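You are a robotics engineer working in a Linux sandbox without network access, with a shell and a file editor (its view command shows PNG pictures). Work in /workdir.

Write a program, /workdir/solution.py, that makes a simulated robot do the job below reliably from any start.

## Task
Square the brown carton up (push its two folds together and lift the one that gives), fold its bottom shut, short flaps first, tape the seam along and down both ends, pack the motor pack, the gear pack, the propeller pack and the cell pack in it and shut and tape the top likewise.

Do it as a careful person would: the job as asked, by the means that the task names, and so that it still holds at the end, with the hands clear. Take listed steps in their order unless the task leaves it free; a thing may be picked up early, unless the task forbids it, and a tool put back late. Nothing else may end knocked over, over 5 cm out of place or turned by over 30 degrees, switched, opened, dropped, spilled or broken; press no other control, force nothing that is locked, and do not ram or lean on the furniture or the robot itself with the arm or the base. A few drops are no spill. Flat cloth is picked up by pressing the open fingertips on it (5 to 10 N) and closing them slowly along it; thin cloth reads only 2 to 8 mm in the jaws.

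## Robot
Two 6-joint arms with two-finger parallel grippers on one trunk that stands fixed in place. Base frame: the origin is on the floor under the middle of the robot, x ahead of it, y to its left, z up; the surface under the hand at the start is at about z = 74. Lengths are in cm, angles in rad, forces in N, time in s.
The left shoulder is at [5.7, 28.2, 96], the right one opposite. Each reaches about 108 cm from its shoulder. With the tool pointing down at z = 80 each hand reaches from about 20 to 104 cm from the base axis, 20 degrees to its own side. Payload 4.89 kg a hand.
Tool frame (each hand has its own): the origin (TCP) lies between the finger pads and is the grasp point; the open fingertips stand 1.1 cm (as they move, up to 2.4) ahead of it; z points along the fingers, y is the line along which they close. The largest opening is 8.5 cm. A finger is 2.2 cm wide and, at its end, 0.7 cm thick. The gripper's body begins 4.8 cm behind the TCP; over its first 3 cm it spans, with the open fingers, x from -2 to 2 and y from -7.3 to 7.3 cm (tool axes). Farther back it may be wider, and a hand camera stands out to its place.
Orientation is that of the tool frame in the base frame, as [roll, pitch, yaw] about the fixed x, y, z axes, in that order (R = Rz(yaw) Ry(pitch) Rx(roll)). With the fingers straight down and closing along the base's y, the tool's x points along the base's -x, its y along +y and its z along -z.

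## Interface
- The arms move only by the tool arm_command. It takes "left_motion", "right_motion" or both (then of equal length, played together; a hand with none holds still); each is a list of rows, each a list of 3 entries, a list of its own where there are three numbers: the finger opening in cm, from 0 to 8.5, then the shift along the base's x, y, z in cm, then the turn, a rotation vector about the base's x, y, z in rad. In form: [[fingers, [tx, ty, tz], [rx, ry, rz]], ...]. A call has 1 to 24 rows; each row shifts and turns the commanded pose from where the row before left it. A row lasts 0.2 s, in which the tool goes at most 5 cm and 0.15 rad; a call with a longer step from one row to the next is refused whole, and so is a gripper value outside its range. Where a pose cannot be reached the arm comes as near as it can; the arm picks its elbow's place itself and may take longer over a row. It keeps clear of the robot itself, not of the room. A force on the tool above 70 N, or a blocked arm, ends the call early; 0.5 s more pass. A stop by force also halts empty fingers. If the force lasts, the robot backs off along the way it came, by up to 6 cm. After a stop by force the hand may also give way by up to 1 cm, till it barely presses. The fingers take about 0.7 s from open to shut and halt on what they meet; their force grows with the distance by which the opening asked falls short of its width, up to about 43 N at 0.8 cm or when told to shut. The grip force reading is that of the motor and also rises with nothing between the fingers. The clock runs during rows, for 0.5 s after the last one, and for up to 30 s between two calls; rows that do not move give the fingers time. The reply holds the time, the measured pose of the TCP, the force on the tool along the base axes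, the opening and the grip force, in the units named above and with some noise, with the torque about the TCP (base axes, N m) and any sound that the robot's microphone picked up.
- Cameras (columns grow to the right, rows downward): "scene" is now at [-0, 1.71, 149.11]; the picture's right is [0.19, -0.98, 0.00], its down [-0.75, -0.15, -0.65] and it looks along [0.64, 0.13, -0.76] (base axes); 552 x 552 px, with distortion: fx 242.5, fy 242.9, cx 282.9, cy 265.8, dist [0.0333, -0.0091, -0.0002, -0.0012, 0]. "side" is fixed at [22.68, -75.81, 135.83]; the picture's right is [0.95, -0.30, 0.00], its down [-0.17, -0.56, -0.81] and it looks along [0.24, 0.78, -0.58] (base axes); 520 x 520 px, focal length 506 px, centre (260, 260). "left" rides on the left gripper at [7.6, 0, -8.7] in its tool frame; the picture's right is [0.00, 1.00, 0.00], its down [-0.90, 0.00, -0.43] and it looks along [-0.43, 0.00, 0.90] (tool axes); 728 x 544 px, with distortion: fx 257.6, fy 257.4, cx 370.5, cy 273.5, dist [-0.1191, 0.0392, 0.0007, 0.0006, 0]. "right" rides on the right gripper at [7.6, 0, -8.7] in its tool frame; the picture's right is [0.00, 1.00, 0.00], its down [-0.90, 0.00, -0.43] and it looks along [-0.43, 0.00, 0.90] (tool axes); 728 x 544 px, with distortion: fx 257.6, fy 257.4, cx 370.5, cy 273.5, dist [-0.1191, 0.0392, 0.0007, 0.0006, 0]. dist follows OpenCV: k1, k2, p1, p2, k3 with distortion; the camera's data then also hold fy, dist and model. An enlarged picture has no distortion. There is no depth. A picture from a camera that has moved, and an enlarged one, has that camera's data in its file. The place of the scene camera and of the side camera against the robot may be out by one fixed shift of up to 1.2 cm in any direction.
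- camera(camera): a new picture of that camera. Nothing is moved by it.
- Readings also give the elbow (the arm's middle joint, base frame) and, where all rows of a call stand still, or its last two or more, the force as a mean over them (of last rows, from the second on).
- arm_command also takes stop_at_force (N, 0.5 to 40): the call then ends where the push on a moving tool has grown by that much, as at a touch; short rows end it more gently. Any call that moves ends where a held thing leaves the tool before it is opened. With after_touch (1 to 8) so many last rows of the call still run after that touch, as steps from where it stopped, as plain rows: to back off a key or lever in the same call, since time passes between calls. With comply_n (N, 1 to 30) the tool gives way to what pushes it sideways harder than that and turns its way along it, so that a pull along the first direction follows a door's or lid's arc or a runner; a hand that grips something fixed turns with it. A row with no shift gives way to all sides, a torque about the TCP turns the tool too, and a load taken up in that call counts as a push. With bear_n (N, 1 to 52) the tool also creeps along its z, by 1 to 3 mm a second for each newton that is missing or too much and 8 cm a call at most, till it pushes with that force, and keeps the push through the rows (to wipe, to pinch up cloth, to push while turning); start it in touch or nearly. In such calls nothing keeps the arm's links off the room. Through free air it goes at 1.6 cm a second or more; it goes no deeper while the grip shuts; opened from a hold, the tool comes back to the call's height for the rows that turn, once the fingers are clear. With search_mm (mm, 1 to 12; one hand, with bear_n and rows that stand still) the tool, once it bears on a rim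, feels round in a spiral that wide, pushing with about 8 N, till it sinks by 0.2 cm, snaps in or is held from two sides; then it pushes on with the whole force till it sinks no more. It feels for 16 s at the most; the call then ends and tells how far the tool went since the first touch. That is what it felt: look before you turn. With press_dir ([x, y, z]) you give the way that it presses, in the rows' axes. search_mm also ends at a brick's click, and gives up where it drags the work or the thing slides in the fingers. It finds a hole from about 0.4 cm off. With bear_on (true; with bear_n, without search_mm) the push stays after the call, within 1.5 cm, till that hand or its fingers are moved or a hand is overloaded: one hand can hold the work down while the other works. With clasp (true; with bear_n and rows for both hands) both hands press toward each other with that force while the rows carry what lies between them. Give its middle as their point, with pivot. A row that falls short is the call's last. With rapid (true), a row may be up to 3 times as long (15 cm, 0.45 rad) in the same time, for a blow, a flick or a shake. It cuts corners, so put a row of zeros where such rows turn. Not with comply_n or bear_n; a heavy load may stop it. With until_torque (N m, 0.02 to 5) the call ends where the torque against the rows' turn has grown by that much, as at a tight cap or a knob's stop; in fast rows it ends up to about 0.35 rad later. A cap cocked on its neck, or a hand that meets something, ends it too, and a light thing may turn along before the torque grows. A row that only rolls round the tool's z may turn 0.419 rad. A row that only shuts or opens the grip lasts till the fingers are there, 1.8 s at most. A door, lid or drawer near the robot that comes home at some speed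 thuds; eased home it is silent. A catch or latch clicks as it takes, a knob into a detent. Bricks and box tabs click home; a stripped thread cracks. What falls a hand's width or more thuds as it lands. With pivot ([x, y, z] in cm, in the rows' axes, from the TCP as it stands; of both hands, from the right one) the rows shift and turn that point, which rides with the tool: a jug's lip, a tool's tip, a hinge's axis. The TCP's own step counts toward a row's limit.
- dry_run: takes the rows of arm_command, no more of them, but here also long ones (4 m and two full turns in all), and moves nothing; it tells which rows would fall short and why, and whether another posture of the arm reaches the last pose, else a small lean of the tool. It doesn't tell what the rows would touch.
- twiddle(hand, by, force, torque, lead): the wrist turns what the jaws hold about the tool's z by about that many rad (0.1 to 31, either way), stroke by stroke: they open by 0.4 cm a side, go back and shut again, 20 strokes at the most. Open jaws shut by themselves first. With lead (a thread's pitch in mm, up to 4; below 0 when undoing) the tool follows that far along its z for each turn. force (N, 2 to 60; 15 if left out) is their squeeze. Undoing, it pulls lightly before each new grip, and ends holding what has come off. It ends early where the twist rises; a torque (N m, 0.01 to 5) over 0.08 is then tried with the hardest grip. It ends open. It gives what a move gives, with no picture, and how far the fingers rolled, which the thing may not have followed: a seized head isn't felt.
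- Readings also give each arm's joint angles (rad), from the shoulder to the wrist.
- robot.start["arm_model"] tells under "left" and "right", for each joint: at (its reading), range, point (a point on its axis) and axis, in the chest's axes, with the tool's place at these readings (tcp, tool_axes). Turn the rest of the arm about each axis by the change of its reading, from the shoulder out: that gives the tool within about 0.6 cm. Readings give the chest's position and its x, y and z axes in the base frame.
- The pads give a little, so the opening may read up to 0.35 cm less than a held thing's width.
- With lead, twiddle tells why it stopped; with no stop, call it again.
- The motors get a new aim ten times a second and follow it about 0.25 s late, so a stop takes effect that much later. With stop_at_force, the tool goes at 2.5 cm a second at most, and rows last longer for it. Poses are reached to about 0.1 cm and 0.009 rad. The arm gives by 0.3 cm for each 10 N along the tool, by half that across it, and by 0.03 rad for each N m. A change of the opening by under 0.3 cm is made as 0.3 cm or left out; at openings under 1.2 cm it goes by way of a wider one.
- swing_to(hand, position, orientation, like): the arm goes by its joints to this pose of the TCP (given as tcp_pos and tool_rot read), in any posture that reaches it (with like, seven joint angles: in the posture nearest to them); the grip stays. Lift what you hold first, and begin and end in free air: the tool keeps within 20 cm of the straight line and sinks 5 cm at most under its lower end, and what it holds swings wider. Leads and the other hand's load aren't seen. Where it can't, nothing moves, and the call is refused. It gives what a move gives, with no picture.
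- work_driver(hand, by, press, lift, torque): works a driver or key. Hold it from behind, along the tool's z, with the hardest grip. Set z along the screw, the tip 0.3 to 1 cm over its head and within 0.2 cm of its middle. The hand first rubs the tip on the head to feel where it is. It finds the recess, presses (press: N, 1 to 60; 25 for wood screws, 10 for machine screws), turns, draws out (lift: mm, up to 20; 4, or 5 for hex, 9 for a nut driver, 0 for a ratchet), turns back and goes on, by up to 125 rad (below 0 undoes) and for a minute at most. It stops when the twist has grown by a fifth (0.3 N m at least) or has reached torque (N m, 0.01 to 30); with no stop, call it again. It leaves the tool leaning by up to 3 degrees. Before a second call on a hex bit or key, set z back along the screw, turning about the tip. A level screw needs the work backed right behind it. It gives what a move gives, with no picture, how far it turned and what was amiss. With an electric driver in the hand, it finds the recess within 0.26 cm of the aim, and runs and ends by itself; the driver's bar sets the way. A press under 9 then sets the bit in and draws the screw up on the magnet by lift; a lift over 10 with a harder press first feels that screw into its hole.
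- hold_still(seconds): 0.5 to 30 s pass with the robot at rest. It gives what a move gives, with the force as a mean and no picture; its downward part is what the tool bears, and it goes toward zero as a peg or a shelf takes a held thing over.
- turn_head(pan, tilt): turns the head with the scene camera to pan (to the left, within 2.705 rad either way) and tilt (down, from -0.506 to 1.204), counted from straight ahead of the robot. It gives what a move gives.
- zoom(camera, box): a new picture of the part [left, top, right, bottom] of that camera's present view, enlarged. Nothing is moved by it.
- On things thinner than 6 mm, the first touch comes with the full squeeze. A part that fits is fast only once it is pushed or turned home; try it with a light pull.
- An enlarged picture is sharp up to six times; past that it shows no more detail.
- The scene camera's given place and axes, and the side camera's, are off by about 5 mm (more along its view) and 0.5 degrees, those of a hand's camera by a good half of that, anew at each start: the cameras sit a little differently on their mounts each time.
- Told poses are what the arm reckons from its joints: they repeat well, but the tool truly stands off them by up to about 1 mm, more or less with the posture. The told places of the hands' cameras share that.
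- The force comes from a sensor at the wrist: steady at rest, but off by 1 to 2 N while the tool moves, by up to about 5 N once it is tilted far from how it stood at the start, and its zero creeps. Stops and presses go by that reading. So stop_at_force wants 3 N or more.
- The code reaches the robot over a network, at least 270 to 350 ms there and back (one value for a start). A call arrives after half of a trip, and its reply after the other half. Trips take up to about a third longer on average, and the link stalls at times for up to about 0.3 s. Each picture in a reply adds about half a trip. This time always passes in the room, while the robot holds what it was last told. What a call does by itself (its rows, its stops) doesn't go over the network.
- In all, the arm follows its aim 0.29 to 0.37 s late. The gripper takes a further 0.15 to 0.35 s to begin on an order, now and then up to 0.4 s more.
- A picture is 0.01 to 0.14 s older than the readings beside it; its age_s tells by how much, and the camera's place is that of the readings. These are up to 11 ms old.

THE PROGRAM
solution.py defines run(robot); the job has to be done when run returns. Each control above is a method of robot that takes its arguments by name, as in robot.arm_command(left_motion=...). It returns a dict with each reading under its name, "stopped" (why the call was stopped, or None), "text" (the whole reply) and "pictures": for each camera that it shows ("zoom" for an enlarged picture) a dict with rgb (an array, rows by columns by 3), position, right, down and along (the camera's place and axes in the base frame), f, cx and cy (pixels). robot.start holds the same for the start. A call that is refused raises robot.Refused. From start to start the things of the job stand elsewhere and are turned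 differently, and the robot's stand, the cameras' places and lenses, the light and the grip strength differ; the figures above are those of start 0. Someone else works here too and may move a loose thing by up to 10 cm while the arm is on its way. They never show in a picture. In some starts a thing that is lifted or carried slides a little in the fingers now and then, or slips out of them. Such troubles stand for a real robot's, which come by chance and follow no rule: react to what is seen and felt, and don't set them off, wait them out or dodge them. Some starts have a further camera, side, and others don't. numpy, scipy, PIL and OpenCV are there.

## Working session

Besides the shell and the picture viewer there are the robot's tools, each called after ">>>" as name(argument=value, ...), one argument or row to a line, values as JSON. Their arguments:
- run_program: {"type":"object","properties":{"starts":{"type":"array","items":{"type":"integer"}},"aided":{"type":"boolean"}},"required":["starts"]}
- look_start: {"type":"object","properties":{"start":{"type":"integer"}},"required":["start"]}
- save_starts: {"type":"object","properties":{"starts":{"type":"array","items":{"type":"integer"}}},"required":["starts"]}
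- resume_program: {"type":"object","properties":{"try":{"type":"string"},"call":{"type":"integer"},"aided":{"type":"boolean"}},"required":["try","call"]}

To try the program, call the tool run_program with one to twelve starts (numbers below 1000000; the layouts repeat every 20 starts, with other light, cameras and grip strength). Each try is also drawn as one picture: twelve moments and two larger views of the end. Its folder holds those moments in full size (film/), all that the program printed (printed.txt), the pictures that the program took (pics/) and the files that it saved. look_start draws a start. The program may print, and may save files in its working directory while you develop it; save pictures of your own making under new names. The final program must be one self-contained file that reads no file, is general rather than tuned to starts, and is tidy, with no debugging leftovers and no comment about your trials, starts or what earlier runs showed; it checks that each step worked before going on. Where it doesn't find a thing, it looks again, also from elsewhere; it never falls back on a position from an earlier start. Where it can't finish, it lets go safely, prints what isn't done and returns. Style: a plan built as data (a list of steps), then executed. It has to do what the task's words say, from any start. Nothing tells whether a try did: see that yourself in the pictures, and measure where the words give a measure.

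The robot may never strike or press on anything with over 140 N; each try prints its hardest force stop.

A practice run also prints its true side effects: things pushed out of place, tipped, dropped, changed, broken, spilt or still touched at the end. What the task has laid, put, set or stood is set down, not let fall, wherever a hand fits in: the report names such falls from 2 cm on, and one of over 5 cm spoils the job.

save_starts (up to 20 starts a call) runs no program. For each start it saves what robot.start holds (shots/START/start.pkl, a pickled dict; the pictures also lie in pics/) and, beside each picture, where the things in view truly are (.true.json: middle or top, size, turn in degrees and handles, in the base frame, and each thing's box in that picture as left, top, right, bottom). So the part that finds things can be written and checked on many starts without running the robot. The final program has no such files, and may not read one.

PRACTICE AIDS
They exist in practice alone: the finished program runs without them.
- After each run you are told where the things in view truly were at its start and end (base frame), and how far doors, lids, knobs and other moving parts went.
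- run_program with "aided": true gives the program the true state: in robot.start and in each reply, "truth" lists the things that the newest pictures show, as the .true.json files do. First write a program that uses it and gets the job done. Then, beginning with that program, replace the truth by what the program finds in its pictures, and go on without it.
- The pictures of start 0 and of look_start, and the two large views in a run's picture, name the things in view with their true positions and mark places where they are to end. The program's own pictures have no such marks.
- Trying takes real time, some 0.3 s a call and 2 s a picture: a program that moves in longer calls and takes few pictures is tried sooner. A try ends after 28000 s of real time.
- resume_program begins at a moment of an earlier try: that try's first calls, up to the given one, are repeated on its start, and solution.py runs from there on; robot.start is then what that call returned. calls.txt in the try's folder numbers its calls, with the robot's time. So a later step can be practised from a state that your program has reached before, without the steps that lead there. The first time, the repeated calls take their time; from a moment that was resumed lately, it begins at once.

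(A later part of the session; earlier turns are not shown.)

```bash
cd /workdir && wc -l src/* dev/*.py && cat src/a_core.py
```

```text
   412 src/a_core.py
   335 src/b_sight.py
   210 src/c_ways.py
   522 src/d_job.py
    58 src/e_plan.py
    11 dev/build.py
    24 dev/cam.py
    17 dev/e1.py
    23 dev/e10.py
     8 dev/e11.py
    10 dev/e12.py
    28 dev/e13.py
    17 dev/e14.py
    17 dev/e15.py
    22 dev/e16.py
    23 dev/e17.py
    23 dev/e18.py
    29 dev/e19.py
    26 dev/e2.py
     7 dev/e20.py
    11 dev/e21.py
    11 dev/e22.py
    11 dev/e23.py
    11 dev/e24.py
    12 dev/e25.py
    17 dev/e26.py
    18 dev/e27.py
    13 dev/e28.py
    19 dev/e29.py
    29 dev/e3.py
    40 dev/e4.py
    23 dev/e5.py
    14 dev/e6.py
    35 dev/e7.py
    33 dev/e8.py
    16 dev/e9.py
    33 dev/f0.py
    12 dev/f1.py
    13 dev/f2.py
    10 dev/f3.py
    11 dev/f4.py
    10 dev/f5.py
     6 dev/f6.py
     9 dev/g1.py
    37 dev/h1.py
    11 dev/h2.py
    16 dev/h3.py
    18 dev/ik.py
    30 dev/kin.py
   173 dev/lib0.py
    15 dev/model.py
    14 dev/mont.py
    14 dev/o1.py
     7 dev/o2.py
     7 dev/off.py
    19 dev/t1.py
    14 dev/t2.py
    10 dev/t3.py
    20 dev/t4.py
    23 dev/t5.py
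    20 dev/t6.py
   126 dev/tail.py
    23 dev/topdown.py
    10 dev/v1.py
    12 dev/v2.py
    19 dev/v3.py
    14 dev/v4.py
    22 dev/v5.py
    45 dev/vis.py
     4 dev/x1.py
    19 dev/x2.py
    18 dev/x3.py
    34 dev/x4.py
    29 dev/x5.py
     5 dev/x6.py
    25 dev/x7.py
  3092 total
"""Square up a flat carton, tape its bottom shut, pack it, and tape its top shut.

Lengths are in cm and forces in N, in the robot's base frame. Angles are in degrees, those
of the joints in rad. A pose is a 4 x 4 matrix. A key is a hand's pose with its finger
opening. A leg gives keys to one hand or to both, which then pass them together.
"""
import math

import cv2
import numpy as np
from scipy.spatial.transform import Rotation

HANDS = ("left", "right")
X, Y, Z = np.eye(3)
TABLE = 74.0


class Failure(Exception):
    """A step did not work."""


# ------------------------------------------------------------------ geometry

def sin(degrees):
    return math.sin(math.radians(degrees))


def cos(degrees):
    return math.cos(math.radians(degrees))


def vec(*values):
    return np.array(values, float)


def unit(v):
    return v / np.linalg.norm(v, axis=-1, keepdims=True)


def dot(a, b):
    return (a * b).sum(-1)


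def cross(a, b):
    return a[..., [1, 2, 0]] * b[..., [2, 0, 1]] - a[..., [2, 0, 1]] * b[..., [1, 2, 0]]


def shift(x=0.0, y=0.0, z=0.0):
    pose = np.eye(4)
    pose[:3, 3] = x, y, z
    return pose


def spin(axis, degrees):
    """The pose that is turned about "x", "y" or "z"."""
    i, j = {"x": (1, 2), "y": (2, 0), "z": (0, 1)}[axis]
    pose = np.eye(4)
    pose[i, i] = pose[j, j] = cos(degrees)
    pose[j, i], pose[i, j] = sin(degrees), -sin(degrees)
    return pose


def place(x, y, yaw):
    """A level pose on the table."""
    return shift(x, y, TABLE) @ spin("z", yaw)


def yaw_of(pose):
    return math.degrees(math.atan2(pose[1, 0], pose[0, 0]))


def spot_of(pose):
    return vec(pose[0, 3], pose[1, 3], yaw_of(pose))


def carried(pose, points):
    return points @ pose[:3, :3].T + pose[:3, 3]


def difference(start, end):
    """The shift and the rotation vector that lead from one pose to another."""
    return end[:3, 3] - start[:3, 3], Rotation.from_matrix(end[:3, :3] @ start[:3, :3].T).as_rotvec()


def moved(pose, by, turn):
    result = shift(*(pose[:3, 3] + by))
    result[:3, :3] = Rotation.from_rotvec(turn).as_matrix() @ pose[:3, :3]
    return result


def raised(key, height):
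    return shift(z=height) @ key[0], key[1]


def backed(key, distance):
    return key[0] @ shift(z=-distance), key[1]


def finger_reach(opening):
    """How far the fingertips stand ahead of the TCP."""
    return math.sqrt(5.7 ** 2 - (opening / 2 - 0.5) ** 2) - 3.28


def leaning(bearing, lean):
    """Fingers down, with the camera toward the bearing and the hand leaning that way."""
    return spin("z", bearing) @ spin("y", lean) @ spin("x", 180)


def touching(frame, point, attitude, opening, x=0.0, y=0.0):
    """The key that puts the spot (x, y) of the fingertips on a point given in the frame."""
    return frame @ shift(*point) @ attitude @ shift(-x, -y, -finger_reach(opening)), opening


# ------------------------------------------------------------------ the arms' model

SIDE = {"left": -1, "right": 1}
UPPER_ARM, FOREARM, OFFSET, WRIST, TOOL = 42.5, 39.2, 13.4, 10.0, 24.2
JOINT_LOW = vec(-2.9, -0.7, 0.25, -1.05, 0.3, -2.95)
JOINT_HIGH = vec(2.9, 1.9, 2.75, 4.6, 2.84, 2.95)


def shoulder(hand):
    return vec(6, -42 * SIDE[hand], 96)


def arm_plane(hand, pan):
    """The level direction in which the arm points, and the one to which its links stand off."""
    ahead = np.stack([np.cos(pan), np.sin(pan), 0 * pan], -1)
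    return ahead, SIDE[hand] * cross(Z, ahead)


def joints_for(hand, poses):
    """Joint angles for tool poses; the elbow's angle goes below zero out of reach."""
    side, x, z = SIDE[hand], poses[:, :3, 0], poses[:, :3, 2]
    wrist = poses[:, :3, 3] - TOOL * z - shoulder(hand)
    pan = np.arctan2(wrist[:, 1], wrist[:, 0])
    pan -= side * np.arcsin(np.minimum(1, OFFSET / np.hypot(wrist[:, 0], wrist[:, 1])))
    ahead, aside = arm_plane(hand, pan)
    link = unit(side * cross(z, aside))
    out, up = dot(wrist - WRIST * link, ahead), (wrist - WRIST * link)[:, 2]
    stretch = (out ** 2 + up ** 2 - UPPER_ARM ** 2 - FOREARM ** 2) / (2 * UPPER_ARM * FOREARM)
    elbow = np.arccos(np.clip(stretch, -1, 1)) - np.maximum(0, stretch - 1)
    lift = np.arctan2(out, up) - np.arctan2(FOREARM * np.sin(elbow), UPPER_ARM + FOREARM * np.cos(elbow))
    pitch = (lift + elbow + np.arctan2(link[:, 2], dot(link, ahead)) + 1.34) % (2 * np.pi) - 1.34
    roll = side * np.arctan2(dot(cross(-link, x), z), dot(-link, x))
    return np.stack([side * pan, lift, elbow, pitch, np.arccos(np.clip(dot(z, aside), -1, 1)), roll], -1)


def skeleton(hand, joints):
    """The tool poses at these joint angles, and the arm's links as (from, to, radius, balls)."""
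    side = SIDE[hand]
    pan, lift, elbow, pitch, bend, roll = joints.T[:, :, None]
    ahead, aside = arm_plane(hand, side * pan[:, 0])
    base = shoulder(hand) + 0 * ahead
    middle = base + UPPER_ARM * (ahead * np.sin(lift) + Z * np.cos(lift))
    end = middle + FOREARM * (ahead * np.sin(lift + elbow) + Z * np.cos(lift + elbow))
    link = ahead * np.cos(pitch - lift - elbow) + Z * np.sin(pitch - lift - elbow)
    wrist = end + OFFSET * aside + WRIST * link
    z = aside * np.cos(bend) + side * cross(aside, link) * np.sin(bend)
    x = -link * np.cos(roll) - side * cross(z, link) * np.sin(roll)
    poses = np.tile(np.eye(4), (len(joints), 1, 1))
    poses[:, :3] = np.stack([x, cross(z, x), z, wrist + TOOL * z], -1)
    links = [(base - 12 * Z, base + 2 * Z, 8.0, 3),
             (base + 14 * aside, middle + 14 * aside, 6.0, 8),
             (middle + 2 * aside, end + aside, 4.5, 8),
             (end - aside, end + OFFSET * aside, 4.5, 3),
             (wrist - 5 * link, wrist, 4.5, 2),
             (wrist + 4 * z, wrist + 15.5 * z, 4.2, 4)]
    return poses, links


UPPER_BALLS = 11
WRIST_BALLS = 19
HAND_BALLS = np.array([[8.3, 0, -9.8, 2.3], [-3.4, 0, -10, 2.3], [0, 5.2, -8.5, 1.8], [0, -5.2, -8.5, 1.8],
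                       [0, 1.3, -4, 1.5], [0, -1.3, -4, 1.5], [0, 0.3, 0.3, 1.1], [0, -0.3, 0.3, 1.1]])
FINGER_SIGNS = vec(0, 0, 0, 0, 1, -1, 1, -1)
NO_LOAD = np.zeros((0, 4))


def balls_of(hand, joints, openings, load):
    """Centres and radii of balls that cover the arm, its hand and what the hand holds."""
    poses, links = skeleton(hand, joints)
    centres = [a[:, None] + (b - a)[:, None] * np.linspace(0, 1, n)[:, None] for a, b, _, n in links]
    radii = [np.full(n, radius) for _, _, radius, n in links]
    local = np.tile(np.vstack([HAND_BALLS, load])[:, :3], (len(joints), 1, 1))
    local[:, :len(HAND_BALLS), 1] += np.outer(openings / 2, FINGER_SIGNS)
    centres.append(local @ poses[:, :3, :3].transpose(0, 2, 1) + poses[:, None, :3, 3])
    return np.concatenate(centres, 1), np.concatenate(radii + [HAND_BALLS[:, 3], load[:, 3]])


def gaps(centres, radii, other_centres, other_radii):
    """For each moment, the least gap between two sets of balls."""
    square = (dot(centres, centres)[:, :, None] + dot(other_centres, other_centres)[:, None]
              - 2 * centres @ other_centres.transpose(0, 2, 1))
    return (np.sqrt(np.abs(square)) - radii[:, None] - other_radii).min((1, 2))


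# ------------------------------------------------------------------ room to move

def solid(frame, faces):
    """A convex body, from its faces (outward normal, a point on it) in a frame."""
    normals = unit(np.array([normal for normal, _ in faces], float)) @ frame[:3, :3].T
    return normals, dot(normals, carried(frame, np.array([point for _, point in faces], float)))


def block(frame, length, width, height):
    return solid(frame, [(s * axis, s * axis * size / 2) for s in (1, -1) for axis, size in ((X, length), (Y, width))]
                 + [(Z, Z * height)])


def distance_to(bodies, points):
    return np.min([(points @ normals.T - offsets).max(-1) for normals, offsets in bodies], 0)


ROBOT_BODY = [block(shift(0, 0, 0), 34, 130, 80), block(shift(-4, 0, 0), 20, 16, 160)]


def clearance(joints, openings, loads, bodies, hands=HANDS):
    """For each kind of limit and each moment, the arms' room; a rad of a joint counts as 20 cm."""
    room, balls = [], {hand: balls_of(hand, joints[hand], openings[hand], loads[hand]) for hand in HANDS}
    for hand in hands:
        centres, radii = balls[hand]
        lower, lower_radii = centres[:, WRIST_BALLS:], radii[WRIST_BALLS:]
        bulky = lower_radii > 1.2
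        room += [20 * np.minimum(joints[hand] - JOINT_LOW, JOINT_HIGH - joints[hand]).min(1),
                 gaps(lower, lower_radii, centres[:, :UPPER_BALLS], radii[:UPPER_BALLS]) - 1,
                 (distance_to(bodies + ROBOT_BODY, lower) - lower_radii).min(1),
                 (lower[:, bulky, 2] - lower_radii[bulky] - TABLE).min(1) + 1.5]
    room.append(gaps(*balls["left"], *balls["right"]))
    return np.array(room)


def moments(legs, keys):
    """Both hands' keys at each key of the legs; a hand without keys stays where it is."""
    keys, track = dict(keys), {hand: [] for hand in HANDS}
    for leg in legs:
        for i in range(max(map(len, leg.values()))):
            keys.update({hand: way[min(i, len(way) - 1)] for hand, way in leg.items()})
            for hand in HANDS:
                track[hand].append(keys[hand])
    return track


def room_along(legs, keys, bodies, loads=None):
    """The room along legs that begin from the keys, as one number for each kind of limit."""
    track = moments(legs, keys)
    joints = {hand: joints_for(hand, np.array([pose for pose, _ in track[hand]])) for hand in HANDS}
    openings = {hand: np.array([opening for _, opening in track[hand]], float) for hand in HANDS}
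    loads = {hand: (loads or {}).get(hand, NO_LOAD) for hand in HANDS}
    return clearance(joints, openings, loads, bodies, [hand for hand in HANDS if any(hand in leg for leg in legs)]).min(1)


def merit(room):
    """Scarce room weighs heavily, plenty of it hardly counts."""
    return -np.log(np.exp(-np.maximum(room, -50) / 1.5).sum() + 0.02) * 1.5


def search(room_of, usual, spread, rounds=8, batch=40):
    """Settings near the usual ones that leave the most room, and the least room they leave."""
    rng = np.random.default_rng(0)
    usual, spread = np.array(usual, float), np.array(spread, float)
    tried, middle, width = [], usual, spread
    for _ in range(rounds):
        for settings in [middle, *(middle + width * rng.normal(size=(batch, len(usual))))]:
            settings = np.clip(settings, usual - 2 * spread, usual + 2 * spread)
            room = room_of(*settings)
            tried.append((merit(room) - 0.1 * (((settings - usual) / spread) ** 2).sum(), room.min(), settings))
        tried.sort(key=lambda entry: -entry[0])
        best = np.array([settings for _, _, settings in tried[:8]])
        middle, width = best.mean(0), best.std(0) * 1.2 + 0.04 * spread
    return tried[0][2], tried[0][1]


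# ------------------------------------------------------------------ moving

class Arms:
    """Moves the hands through keys and keeps the newest readings."""

    def __init__(self, robot):
        self.robot, self.reading, self.sounds = robot, robot.start, []
        self.keys = {hand: (self.pose(hand), min(8.5, max(0.0, self.width(hand)))) for hand in HANDS}
        self.loads = {hand: NO_LOAD for hand in HANDS}

    def pose(self, hand):
        pose = shift(*self.reading[hand + "_tcp_pos"])
        pose[:3, :3] = Rotation.from_euler("xyz", self.reading[hand + "_tool_rot"]).as_matrix()
        return pose

    def width(self, hand):
        return self.reading[hand + "_gripper_width"]

    def force(self, hand):
        return np.array(self.reading[hand + "_wrist_force"], float)

    def holds(self, hand):
        return len(self.loads[hand]) > 0

    def take(self, reading):
        self.reading = reading
        for line in reading["text"].splitlines():
            if line.startswith("heard:"):
                self.sounds += line[6:].replace(",", " ").split()

    def resume_from_reading(self, hands):
        for hand in hands:
            self.keys[hand] = self.pose(hand), self.keys[hand][1]

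    def rows_for(self, leg, step, turn):
        """The leg cut into keys that lie at most a step and a turn apart."""
        rows, last = {hand: [] for hand in leg}, {hand: self.keys[hand] for hand in leg}
        for i in range(max(map(len, leg.values()))):
            goal = {hand: way[min(i, len(way) - 1)] for hand, way in leg.items()}
            ways = {hand: difference(last[hand][0], goal[hand][0]) for hand in leg}
            count = max(1, *(math.ceil(max(np.linalg.norm(by) / step, np.linalg.norm(about) / turn) - 1e-6)
                             for by, about in ways.values()))
            for hand, (by, about) in ways.items():
                rows[hand] += [(moved(last[hand][0], by * k / count, about * k / count), goal[hand][1])
                               for k in range(1, count + 1)]
            last = goal
        return rows

    def follow(self, leg, step=3.0, turn=0.12, **options):
        """Plays a leg in straight lines. Tells whether it was stopped by a touch that was asked for."""
        rows = self.rows_for(leg, step, turn)
        done, total, repeated = 0, len(rows[next(iter(leg))]), []
        while done < total:
            motions = {}
            for hand in leg:
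                motions[hand + "_motion"] = motion = []
                for key in rows[hand][done:done + 24]:
                    by, about = difference(self.keys[hand][0], key[0])
                    by, about = by / max(1, np.linalg.norm(by) / 4.99), about / max(1, np.linalg.norm(about) / 0.149)
                    motion.append([float(key[1]), by.tolist(), about.tolist()])
                    self.keys[hand] = moved(self.keys[hand][0], by, about), key[1]
            self.take(self.robot.arm_command(**motions, **options))
            stopped = self.reading["stopped"]
            if stopped:
                self.resume_from_reading(HANDS)
            for hand in leg:
                if self.holds(hand) and self.width(hand) < self.keys[hand][1] + 0.15:
                    self.loads[hand] = NO_LOAD
                    raise Failure(f"what the {hand} hand held has slipped out")
            if not stopped:
                done += 24
            elif "left the tool" in stopped:
                row = done + int(stopped.split()[3]) - 1
                done = row + (repeated.count(row) > 1)
                repeated.append(row)
            elif "stop_at_force" in options:
                return True
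            else:
                raise Failure("a move was " + stopped)
        for hand in leg:
            by, about = difference(self.keys[hand][0], self.pose(hand))
            if np.linalg.norm(by) > 2.0 or np.linalg.norm(about) > 0.15:
                self.resume_from_reading(leg)
                raise Failure(f"the {hand} hand fell short of its way")
        return False

    def grip(self, hand, opening):
        self.follow({hand: [(self.keys[hand][0], opening)]})

    def release(self, hand, opening):
        self.loads[hand] = NO_LOAD
        self.grip(hand, opening)

    def press(self, hand, force, unloaded):
        """Lowers or lifts a hand till it bears down with about this force."""
        for _ in range(6):
            missing = force - (self.force(hand) - unloaded)[2]
            if abs(missing) < 1.2:
                return
            self.follow({hand: [raised(self.keys[hand], -np.clip(missing / 30, -0.3, 0.3))]})
        raise Failure(f"the {hand} hand found nothing firm to press on")

    def room_on(self, stops, openings, bodies, hands):
        """The joint angles along straight ways from stop to stop, and the room at each of them."""
        counts = [int(max(np.abs(stops[hand][i + 1] - stops[hand][i]).max() for hand in HANDS) / 0.06) + 1
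                  for i in range(len(stops["left"]) - 1)]
        joints = {hand: np.vstack([np.linspace(a, b, n + 1)[1:] for a, b, n in zip(stops[hand], stops[hand][1:], counts)])
                  for hand in HANDS}
        openings = {hand: np.full(sum(counts), openings[hand]) for hand in HANDS}
        return joints, clearance(joints, openings, self.loads, bodies, hands).min(0)

    def travel(self, goals, bodies, step=4.5, turn=0.14):
        """Takes hands through free air to their goal keys, by a detour where one is needed."""
        rng = np.random.default_rng(1)
        ends = {hand: joints_for(hand, np.array([self.keys[hand][0], goals.get(hand, self.keys[hand])[0]]))
                for hand in HANDS}
        openings = {hand: goals.get(hand, self.keys[hand])[1] for hand in HANDS}
        at_ends = clearance(ends, {hand: np.full(2, openings[hand]) for hand in HANDS}, self.loads, bodies, goals).min(0)
        best = None
        for attempt in range(600):
            stops = {hand: list(ends[hand]) for hand in HANDS}
            for share in () if attempt == 0 else (0.5,) if attempt < 120 else (0.2, 0.8):
                for hand in HANDS:
                    via = ends[hand][0] + (ends[hand][1] - ends[hand][0]) * (share + rng.uniform(-0.2, 0.2))
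                    detour = rng.normal([0, -0.15, 0, 0, 0, 0], 0.2) * rng.uniform(0.2, 1 + attempt / 300)
                    stops[hand].insert(-1, via + detour * (hand in goals))
            joints, room = self.room_on(stops, openings, bodies, goals)
            gone = np.arange(len(room))
            wanted = np.minimum(3.0, np.minimum(at_ends[0] + 0.25 * gone, at_ends[1] + 0.25 * gone[::-1]) - 0.3)
            cost = len(room) + 40 * max(0, (wanted - room).max())
            if (room > np.minimum(wanted, 0.7)).all() and (best is None or cost < best[0]):
                best = cost, joints, cost == len(room)
            if best and (attempt == 0 and best[2] or attempt in (119, 299)):
                break
        if best is None:
            raise Failure("no free way for the arms")
        self.follow({hand: [(pose, openings[hand]) for pose in skeleton(hand, best[1][hand])[0]] for hand in goals},
                    step, turn)
        self.resume_from_reading(goals)
```

```bash
cd /workdir && cat src/b_sight.py
```

```text
# ------------------------------------------------------------------ sight

DIRECTIONS = 12
COLOURS = ("brown", "other", "pale", "dark", "red", "orange", "green", "blue")
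WOOD = vec(0.80, 0.68, 0.50)


def ramp(value, low, high):
    return np.clip((value - low) / (high - low), 0, 1)


def colour_maps(rgb):
    """How well each pixel fits each of COLOURS, with the table's wood as the reference colour."""
    hue, sat, value = cv2.split(cv2.cvtColor(rgb, cv2.COLOR_RGB2HSV))
    wood = (abs(hue - 33) < 14) & (abs(sat - 0.4) < 0.24) & (value > 0.45)
    if wood.mean() > 0.03:
        rgb = rgb * (WOOD / np.median(rgb[wood], 0)).astype(np.float32)
    hue, sat, value = cv2.split(cv2.cvtColor(rgb, cv2.COLOR_RGB2HSV))

    def near(middle, width):
        return ramp(abs((hue - middle + 180) % 360 - 180), width + 6, width)

    brown = near(34, 11) * ramp(sat, 0.18, 0.27) * ramp(sat, 0.72, 0.6) * ramp(value, 0.42, 0.56)
    lit = ramp(value, 0.12, 0.22)
    return [brown, 1 - brown, ramp(sat, 0.3, 0.18) * ramp(value, 0.55, 0.7), ramp(sat, 0.4, 0.25) * ramp(value, 0.7, 0.5),
            near(355, 15) * ramp(sat, 0.2, 0.45) * lit, near(27, 10) * ramp(sat, 0.52, 0.68) * lit,
            near(145, 32) * ramp(sat, 0.08, 0.3) * lit, near(218, 18) * ramp(sat, 0.2, 0.45) * lit]


def edge_maps(rgb):
    """The strength of edges, from 0 to 1, for each direction in which they may run."""
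    shade = np.log(cv2.GaussianBlur(rgb, (0, 0), 1.0) + 0.06)
    shade += 1.5 * (shade - shade.mean(-1, keepdims=True))
    gx, gy = cv2.Sobel(shade, -1, 1, 0), cv2.Sobel(shade, -1, 0, 1)
    xx, xy, yy = dot(gx, gx), dot(gx, gy), dot(gy, gy)
    noise = 3 * np.median(np.sqrt(xx + yy)) + 0.05
    maps = []
    for angle in np.arange(DIRECTIONS) * 180 / DIRECTIONS:
        along = np.abs(xx * cos(angle) ** 2 + yy * sin(angle) ** 2 + xy * sin(2 * angle))
        strength = np.maximum(0, np.sqrt(np.abs(xx + yy - along)) - 1.5 * np.sqrt(along))
        maps.append(strength / (strength + noise))
    return maps


def gripper_hulls(pose, opening):
    """Corners of the parts of a gripper that stand in its own camera's view."""
    inner, tip = opening / 2 - 0.25, finger_reach(opening) + 0.3
    finger = [(x, inner + y, tip - z) for x in (-1.4, 1.4) for y, z in ((0, 0), (1.2, 0), (0, 4.6), (2.6, 4.6))]
    links = [(x, y, z) for x in (-2.2, 2.2)
             for y, z in ((inner, tip - 4), (inner + 2.6, tip - 4.6), (7.2, -7), (7.2, -9), (0.3, -8))]
    body = [(x, y, z) for x in (-3.9, 3.9) for y in (-3.9, 3.9) for z in (-5.3, -10)]
    return [carried(pose, np.array(part) * (1, side, 1)) for part in (finger, links, body) for side in (1, -1)]


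class View:
    """A picture without distortion, and what may be read from it beside the robot's balls and hulls."""

    def __init__(self, picture, balls=(), hulls=()):
        self.position = np.array(picture["position"], float)
        self.axes = np.array([picture[name] for name in ("right", "down", "along")], float)
        self.f, self.cx, self.cy = picture["f"], picture["cx"], picture["cy"]
        rgb = np.ascontiguousarray(picture["rgb"])
        if picture.get("dist") is not None:
            ideal, real = (np.array([[self.f, 0, self.cx], [0, fy, self.cy], [0, 0, 1]])
                           for fy in (self.f, picture.get("fy", self.f)))
            rgb = cv2.undistort(rgb, real, np.array(picture["dist"], float), None, ideal)
        self.rgb = rgb.astype(np.float32) / 255
        self.filled = cv2.erode((rgb.max(-1) > 0).astype(np.uint8), np.ones((5, 5)), borderValue=0)
        self.open = self.filled.copy()
        for points in hulls:
            cv2.fillConvexPoly(self.open, cv2.convexHull(self.pixels(points).astype(np.int32)), 0)
        for *centre, radius in balls:
            right, down, depth = self.axes @ (centre - self.position)
            if depth > 2 * radius:
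                middle = int(self.cx + self.f * right / depth), int(self.cy + self.f * down / depth)
                cv2.circle(self.open, middle, int(self.f * radius / depth), 0, -1)
        self.edges, self.colours = edge_maps(self.rgb), colour_maps(self.rgb)

    def pixels(self, points):
        local = (points - self.position) @ self.axes.T
        return self.f * local[..., :2] / np.maximum(local[..., 2:], 1) + (self.cx, self.cy)

    def tints(self, points):
        """At each point, how much more red than blue there is, or NaN where it is not in view."""
        red, _, blue = cv2.split(cv2.blur(self.rgb, (3, 3)))
        u, v = self.pixels(points).astype(np.float32).T[:, None]
        tint = np.where(self.open, (red - blue) / (red + blue + 0.05), np.float32("nan"))
        return cv2.remap(tint, u, v, cv2.INTER_NEAREST, borderValue=math.nan)[0]

    def sheet(self, slack):
        """All maps, one below the other, widened by so many pixels. What is usual counts as zero."""
        edges, colours = self.edges, self.colours
        if slack >= 1:
            kernel = np.ones((2 * int(slack) + 1,) * 2)
            edges = [cv2.GaussianBlur(cv2.dilate(m, kernel), (0, 0), slack / 2) for m in edges]
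            colours = [cv2.GaussianBlur(m, (0, 0), slack / 2) for m in colours]
        wide = (int(30 + 8 * slack),) * 2
        return np.vstack([1.5 * (m - cv2.blur(m, wide)) - 0.1 for m in edges] + [m - 0.5 for m in colours]).astype(np.float32)


class Look:
    """How a thing looks: marks on its edges and coloured patches, in its own frame, true within the slack."""

    def __init__(self, slack=0.0):
        self.marks, self.slack = np.zeros((0, 14), np.float32), slack

    def add(self, points, tangents, faces, kind, weight):
        rows = np.zeros((len(points), 14), np.float32)
        rows[:, :3], rows[:, 3:6], rows[:, 6:12], rows[:, 12], rows[:, 13] = \
            points, tangents, np.ravel(faces), kind, weight / len(points)
        self.marks = np.vstack([self.marks, rows])
        return self

    def line(self, start, end, weight=1.0, faces=(Z, Z), count=8):
        start, end = vec(*start), vec(*end)
        points = start + np.outer((np.arange(count) + 0.5) / count, end - start)
        return self.add(points, unit(end - start), faces, -1, weight)

    def outline(self, corners, weight=1.0, count=8):
        for start, end in zip(corners, corners[1:] + corners[:1]):
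            self.line(start, end, weight, count=count)
        return self

    def circle(self, middle, radius, weight=1.0):
        return self.add(ring(middle, radius), cross(Z, ring((0, 0, 0), 1)), (Z, Z), -1, weight)

    def box(self, length, width, bottom, top, x=0.0, y=0.0, rim=1.0, rest=1.0, count=8):
        """The edges of a box. Each of them shows where one of its two faces does."""
        corners = [vec(sx * length / 2 + x, sy * width / 2 + y, 0) for sx, sy in ((1, -1), (1, 1), (-1, 1), (-1, -1))]
        low, high, normals = Z * bottom, Z * top, [X, Y, -X, -Y]
        for i, normal in enumerate(normals):
            start, end = corners[i], corners[(i + 1) % 4]
            self.line(start + high, end + high, rim, count=count)
            self.line(start + low, end + low, rest, (normal, normal), count)
            self.line(start + low, start + high, rest * min(1, (top - bottom) / width), (normal, normals[i - 1]), count)
        return self

    def placed(self, frame):
        self.marks[:, :12] = (self.marks[:, :12].reshape(-1, 3) @ frame[:3, :3].T).reshape(-1, 12)
        self.marks[:, :3] += frame[:3, 3]
        return self

    def patch(self, colour, points, weight=1.0):
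        return self.add(np.array(points, float), X, (Z, Z), COLOURS.index(colour), weight)

    def evidence(self, view, sheet, around, spots):
        """For each spot (x, y, z, yaw) in the frame around: how well the marks in view fit, and their weight."""
        spots = spots.astype(np.float32)
        c, s = np.cos(np.radians(spots[:, 3])), np.sin(np.radians(spots[:, 3]))
        turns = np.stack([c, -s, 0 * c, s, c, 0 * c, 0 * c, 0 * c, 0 * c + 1], -1).reshape(-1, 3, 3)
        origins = (spots[:, :3] - carried(np.linalg.inv(around), view.position)).astype(np.float32)
        axes = (view.axes @ around[:3, :3]).astype(np.float32)
        points, tangents, face, other_face = np.split(self.marks[:, :12].T, 4)
        x, y, depth = (axes @ turns @ points + (origins @ axes.T)[:, :, None]).transpose(1, 0, 2)
        tx, ty, tz = (axes @ turns @ tangents).transpose(1, 0, 2)
        x, y = x / np.maximum(depth, 1), y / np.maximum(depth, 1)
        direction = np.rint(np.arctan2(ty - y * tz, tx - x * tz) * (DIRECTIONS / np.pi)).astype(np.int32) % DIRECTIONS
        layer = np.where(self.marks[:, 12] < 0, direction, DIRECTIONS + self.marks[:, 12])
        height, width = view.open.shape
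        u, v = np.clip(view.cx + view.f * x, 0, width - 1), np.clip(view.cy + view.f * y, 0, height - 1)
        eye = -(origins[:, None] @ turns)[:, 0]
        facing = np.maximum(*(eye @ normal - (points * normal).sum(0) for normal in (face, other_face))) > 0.1 * depth
        weights = self.marks[:, 13] * (facing & (depth > 1) & (view.open[v.astype(np.int32), u.astype(np.int32)] > 0))
        values = cv2.remap(sheet, u.astype(np.float32), (v + layer * height).astype(np.float32), cv2.INTER_LINEAR)
        return np.array([(values * weights).sum(1), weights.sum(1)])

    def fit(self, views, around, spots, slack):
        """The evidence of all views at each spot, forgiving so many cm."""
        total = np.zeros((2, len(spots)))
        middle = carried(around, spots[:, :3].mean(0) + self.marks[:, :3].mean(0))
        for view in views:
            sheet = view.sheet(min(slack * view.f / np.linalg.norm(middle - view.position), 20))
            for i in range(0, len(spots), 8000):
                total[:, i:i + 8000] += self.evidence(view, sheet, around, spots[i:i + 8000])
        return total

    def find(self, views, around, reach, swing, step, rise=0.0, share=0.5):
        """The best pose within reach, rise and swing of another, and its fit, which is above 0 for a likeness.

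        The fit is less where not even this share of the marks is in view.
        """
        radius = np.linalg.norm(self.marks[:, :2], axis=1).mean()
        cell = vec(step, step, step, min(15.0, math.degrees(step / radius)))
        counts = np.ceil(vec(reach, reach, rise, swing) / cell)
        spots = lattice(*counts) * cell
        for keep in (60, 30, 12, 6, 4, 3, 2, 1):
            fitting, seen = self.fit(views, around, spots, max(cell[0] / 2, self.slack))
            order = np.argsort(-fitting)[:keep]
            if cell[0] < 0.06 or keep == 1:
                best = order[0]
                return (around @ shift(*spots[best, :3]) @ spin("z", spots[best, 3]),
                        fitting[best] / max(seen[best], share * self.marks[:, 13].sum()))
            cell /= 2
            spots = np.unique((spots[order, None] + lattice(*2 * np.sign(counts)) * cell).reshape(-1, 4).round(4), axis=0)


def lattice(*counts):
    return np.stack(np.meshgrid(*(np.arange(-n, n + 1) for n in counts)), -1).reshape(-1, len(counts))


def ring(middle, radius, count=16):
    return vec(*middle) + radius * np.array([[cos(a), sin(a), 0] for a in np.arange(count) * 360 / count])


def grid(xs, ys, z):
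    return [(x, y, z) for x in xs for y in ys]


def corners_of(length, width, z):
    return [(sx * length / 2, sy * width / 2, z) for sx, sy in ((1, -1), (1, 1), (-1, 1), (-1, -1))]


def fingertips_look(opening):
    """In the tool's frame, as the hand's own camera sees them."""
    look, tip, behind = Look(), finger_reach(opening) - 0.2, (-Z, -Z)
    for inner, outer in ((opening / 2, opening / 2 + 0.7), (-opening / 2, -opening / 2 - 0.7)):
        look.line((1.1, inner, tip), (1.1, outer, tip), 1, behind, 4).line((1.1, outer, tip), (1.1, outer, tip - 1), 0.5, behind)
        look.line((-1.1, inner, tip), (1.1, inner, tip), 1, behind).line((-1.1, inner, tip), (-1.1, inner, tip - 3), 1, behind)
    return look


def flat_carton_look():
    """Its x points from the fold that gives to the fold that stays; the slots lie nearer to that one."""
    look = Look().line((18, -12, 0.7), (18, 12, 0.7), 1.5).line((-18, -12, 1.25), (-18, 12, 1.25), 1.5)
    for side in (1, -1):
        look.line((-18, side * 12.1, 1.25), (3, side * 12.1, 1.25)).line((3, side * 12, 1.25), (18, side * 12, 0.7))
        look.line((3, side * 5, 1.25), (3, side * 12, 1.25), count=4)
        look.line((-18, side * 4.4, 1.25), (3, side * 4.4, 1.25), 0.7).line((3, side * 4.1, 1.25), (18, side * 4.1, 0.7), 0.7)
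    return look.patch("brown", grid((-16, -6, 6, 16), (-10, 0, 10), 1) + grid((-20, 20), (-10, 0, 10), 0), 4)


def carton_look(stages):
    """With the bottom toward +y and the top toward -y. Each end has 0, 1 or 2 pairs of flaps folded."""
    look = Look(0.1)
    for side in (1, -1):
        x, z = side * X, side * Z
        for other in (1, -1):
            look.line((side * 10.7, -4.4, other * 7.7), (side * 10.7, 4.4, other * 7.7), 1.2, (x, other * Z))
        for end, stage in zip((1, -1), stages):
            def short_edge(out, at, weight, face):
                look.line((side * out, end * at, -7), (side * out, end * at, 7), weight, (x, face))

            def long_edge(out, at, weight, face):
                look.line((-10.3, end * at, side * out), (10.3, end * at, side * out), weight, (z, face), 12)

            if stage == 0:
                short_edge(10.85, 4.2, 0.5, x)
                short_edge(10.8, 11.7, 1, end * Y)
                for across in (7.15, -7.15):
                    look.line((side * 10.85, end * 4.5, across), (side * 10.85, end * 11.7, across), 0.6, (x, x), 5)
            else:
                short_edge(10.65, 4.4 + 0.15 * stage, 1, end * Y if stage == 2 else x)
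            if stage < 2:
                long_edge(7.85, 4.55, 0.6, z)
                long_edge(7.8, 12.05, 1.3, end * Y)
                for along in (10.4, -10.4):
                    look.line((along, end * 4.8, side * 7.85), (along, end * 12, side * 7.85), 0.6, (z, z), 5)
            else:
                long_edge(7.75, 4.8, 1.5, end * Y)
    return look


def tray_look():
    look = Look().outline(corners_of(19, 25, 1.4))
    look.patch("dark", grid((-8.3, 8.3), (-11, -5, 0, 5, 11), 0.8) + grid((-4, 0, 4), (-11.5, 11.5), 0.8), 3)
    return look.patch("brown", grid((-12, 12), (-10, 0, 10), 0) + grid((-6, 6), (-15, 15), 0), 3)


def leaflet_look():
    """Its origin is the middle of its front edge, and its x points to its back."""
    look = Look().outline([(0, -21, 0), (0, 21, 0), (13.4, 21, 26.5), (13.4, -21, 26.5)])
    look.patch("pale", [(13.4 * k, y, 26.5 * k) for k in (0.04, 0.44, 0.85) for y in (-20, -10, 0, 10, 20)], 3)
    return look.patch("brown", grid((-2,), (-18, -9, 0, 9, 18), 0), 2)


def table_edge_look():
    """Its origin lies on the table's edge, and its x points onto the table."""
    look, along = Look().line((0, -35, 0), (0, 35, 0), count=15), range(-35, 36, 5)
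    return look.patch("brown", grid((2, 5, 10), along, 0), 1.5).patch("other", grid((-4, -8), along, 0))


def gun_look():
    """Its origin lies under the handle, and its x points to the nose."""
    hub = (13.05, 2.65, 5.8)
    look = Look().circle(hub, 3.5, 2).circle(hub, 5.3).box(13, 2.2, 1.4, 4.4, x=0.6, rim=0.5, rest=0.5)
    look.patch("blue", ring(hub, 2.4)).patch("orange", ring(hub, 4.5))
    return look.patch("blue", grid(np.linspace(-5, 5, 8), (0,), 3.5), 2)


def grasp_seen(view, tool, grasp):
    """The hand's pose in the frame of the gun that it holds, from the outline of the blue handle, and the fit.

    Since the given grasp, the gun may have slid along its handle and turned about the pads.
    """
    normals = unit(np.array([point for point in lattice(2, 2, 2) if abs(point).max() == 2], float))
    handle = np.sign(normals + 1e-9) * (6.15, 0.75, 1.15) + 0.35 * normals + (0.6, 0, 2.9)
    red, _, blue = cv2.split(view.rgb)

    def grasp_at(slide, turn, aside):
        return shift(*grasp[:3, 3] - (slide, aside, 0)) @ spin("y", -turn) @ shift(*-grasp[:3, 3]) @ grasp

    def fit(seat, slopes):
        pixels = view.pixels(carried(tool @ np.linalg.inv(grasp_at(*seat)), handle))
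        hull = cv2.convexHull(pixels.astype(np.float32))[:, 0]
        hull = np.vstack([hull, hull[:1]])
        gone = np.append(0, np.linalg.norm(np.diff(hull, axis=0), axis=1).cumsum())
        u, v = (np.interp(np.linspace(0, gone[-1], 161), gone, side).astype(np.float32) for side in hull.T)
        inward = unit(np.stack([-np.gradient(v), np.gradient(u)], -1))
        return np.tanh(dot(cv2.remap(slopes, u[None], v[None], cv2.INTER_LINEAR)[0], inward)).mean() * gone[-1] / 850

    cell = vec(0.2, 1.2, 0.1)
    seats = lattice(10, 8, 0) * cell + (0.8, 6, 0)
    for blur in (6, 3, 2, 1.5):
        blueness = cv2.GaussianBlur((blue - red) / (blue + red + 0.1), (0, 0), blur)
        slopes = np.dstack(np.gradient(blueness)[::-1]) * view.filled[..., None] * np.float32(blur / 0.06)
        fits = np.array([fit(seat, slopes) - 0.01 * abs(seat[0]) for seat in seats])
        best, cell = seats[np.argsort(-fits)[:3]], cell / 2
        seats = np.unique((best[:, None] + lattice(2, 2, 2) * cell).reshape(-1, 3).round(4), axis=0)
    return grasp_at(*best[0, :2], 0), fits.max()


def pack_look(colour, length, width, height):
    top = 0.4 + height
    look = Look().box(length, width, 0.4, top, rest=0.4, count=5)
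    border = grid(np.linspace(-0.4, 0.4, 5) * length, (0.15 - width / 2, width / 2 - 0.15), top)
    look.patch(colour, border + grid((0.15 - length / 2, length / 2 - 0.15), (-1.5, 0, 1.5), top), 5)
    return look.patch("pale", grid((-2, 0, 2), (-0.7, 0, 0.7), top), 1.5)


PACKS = {"motor pack": ("red", 7.5, 4.8, 3.0), "gear pack": ("blue", 8.5, 5.2, 2.6),
         "propeller pack": ("green", 8.0, 5.5, 2.4), "cell pack": ("orange", 6.2, 5.2, 3.2)}
GUN = "tape gun"
LOOKS = {GUN: gun_look(), **{name: pack_look(*kind) for name, kind in PACKS.items()}}
```

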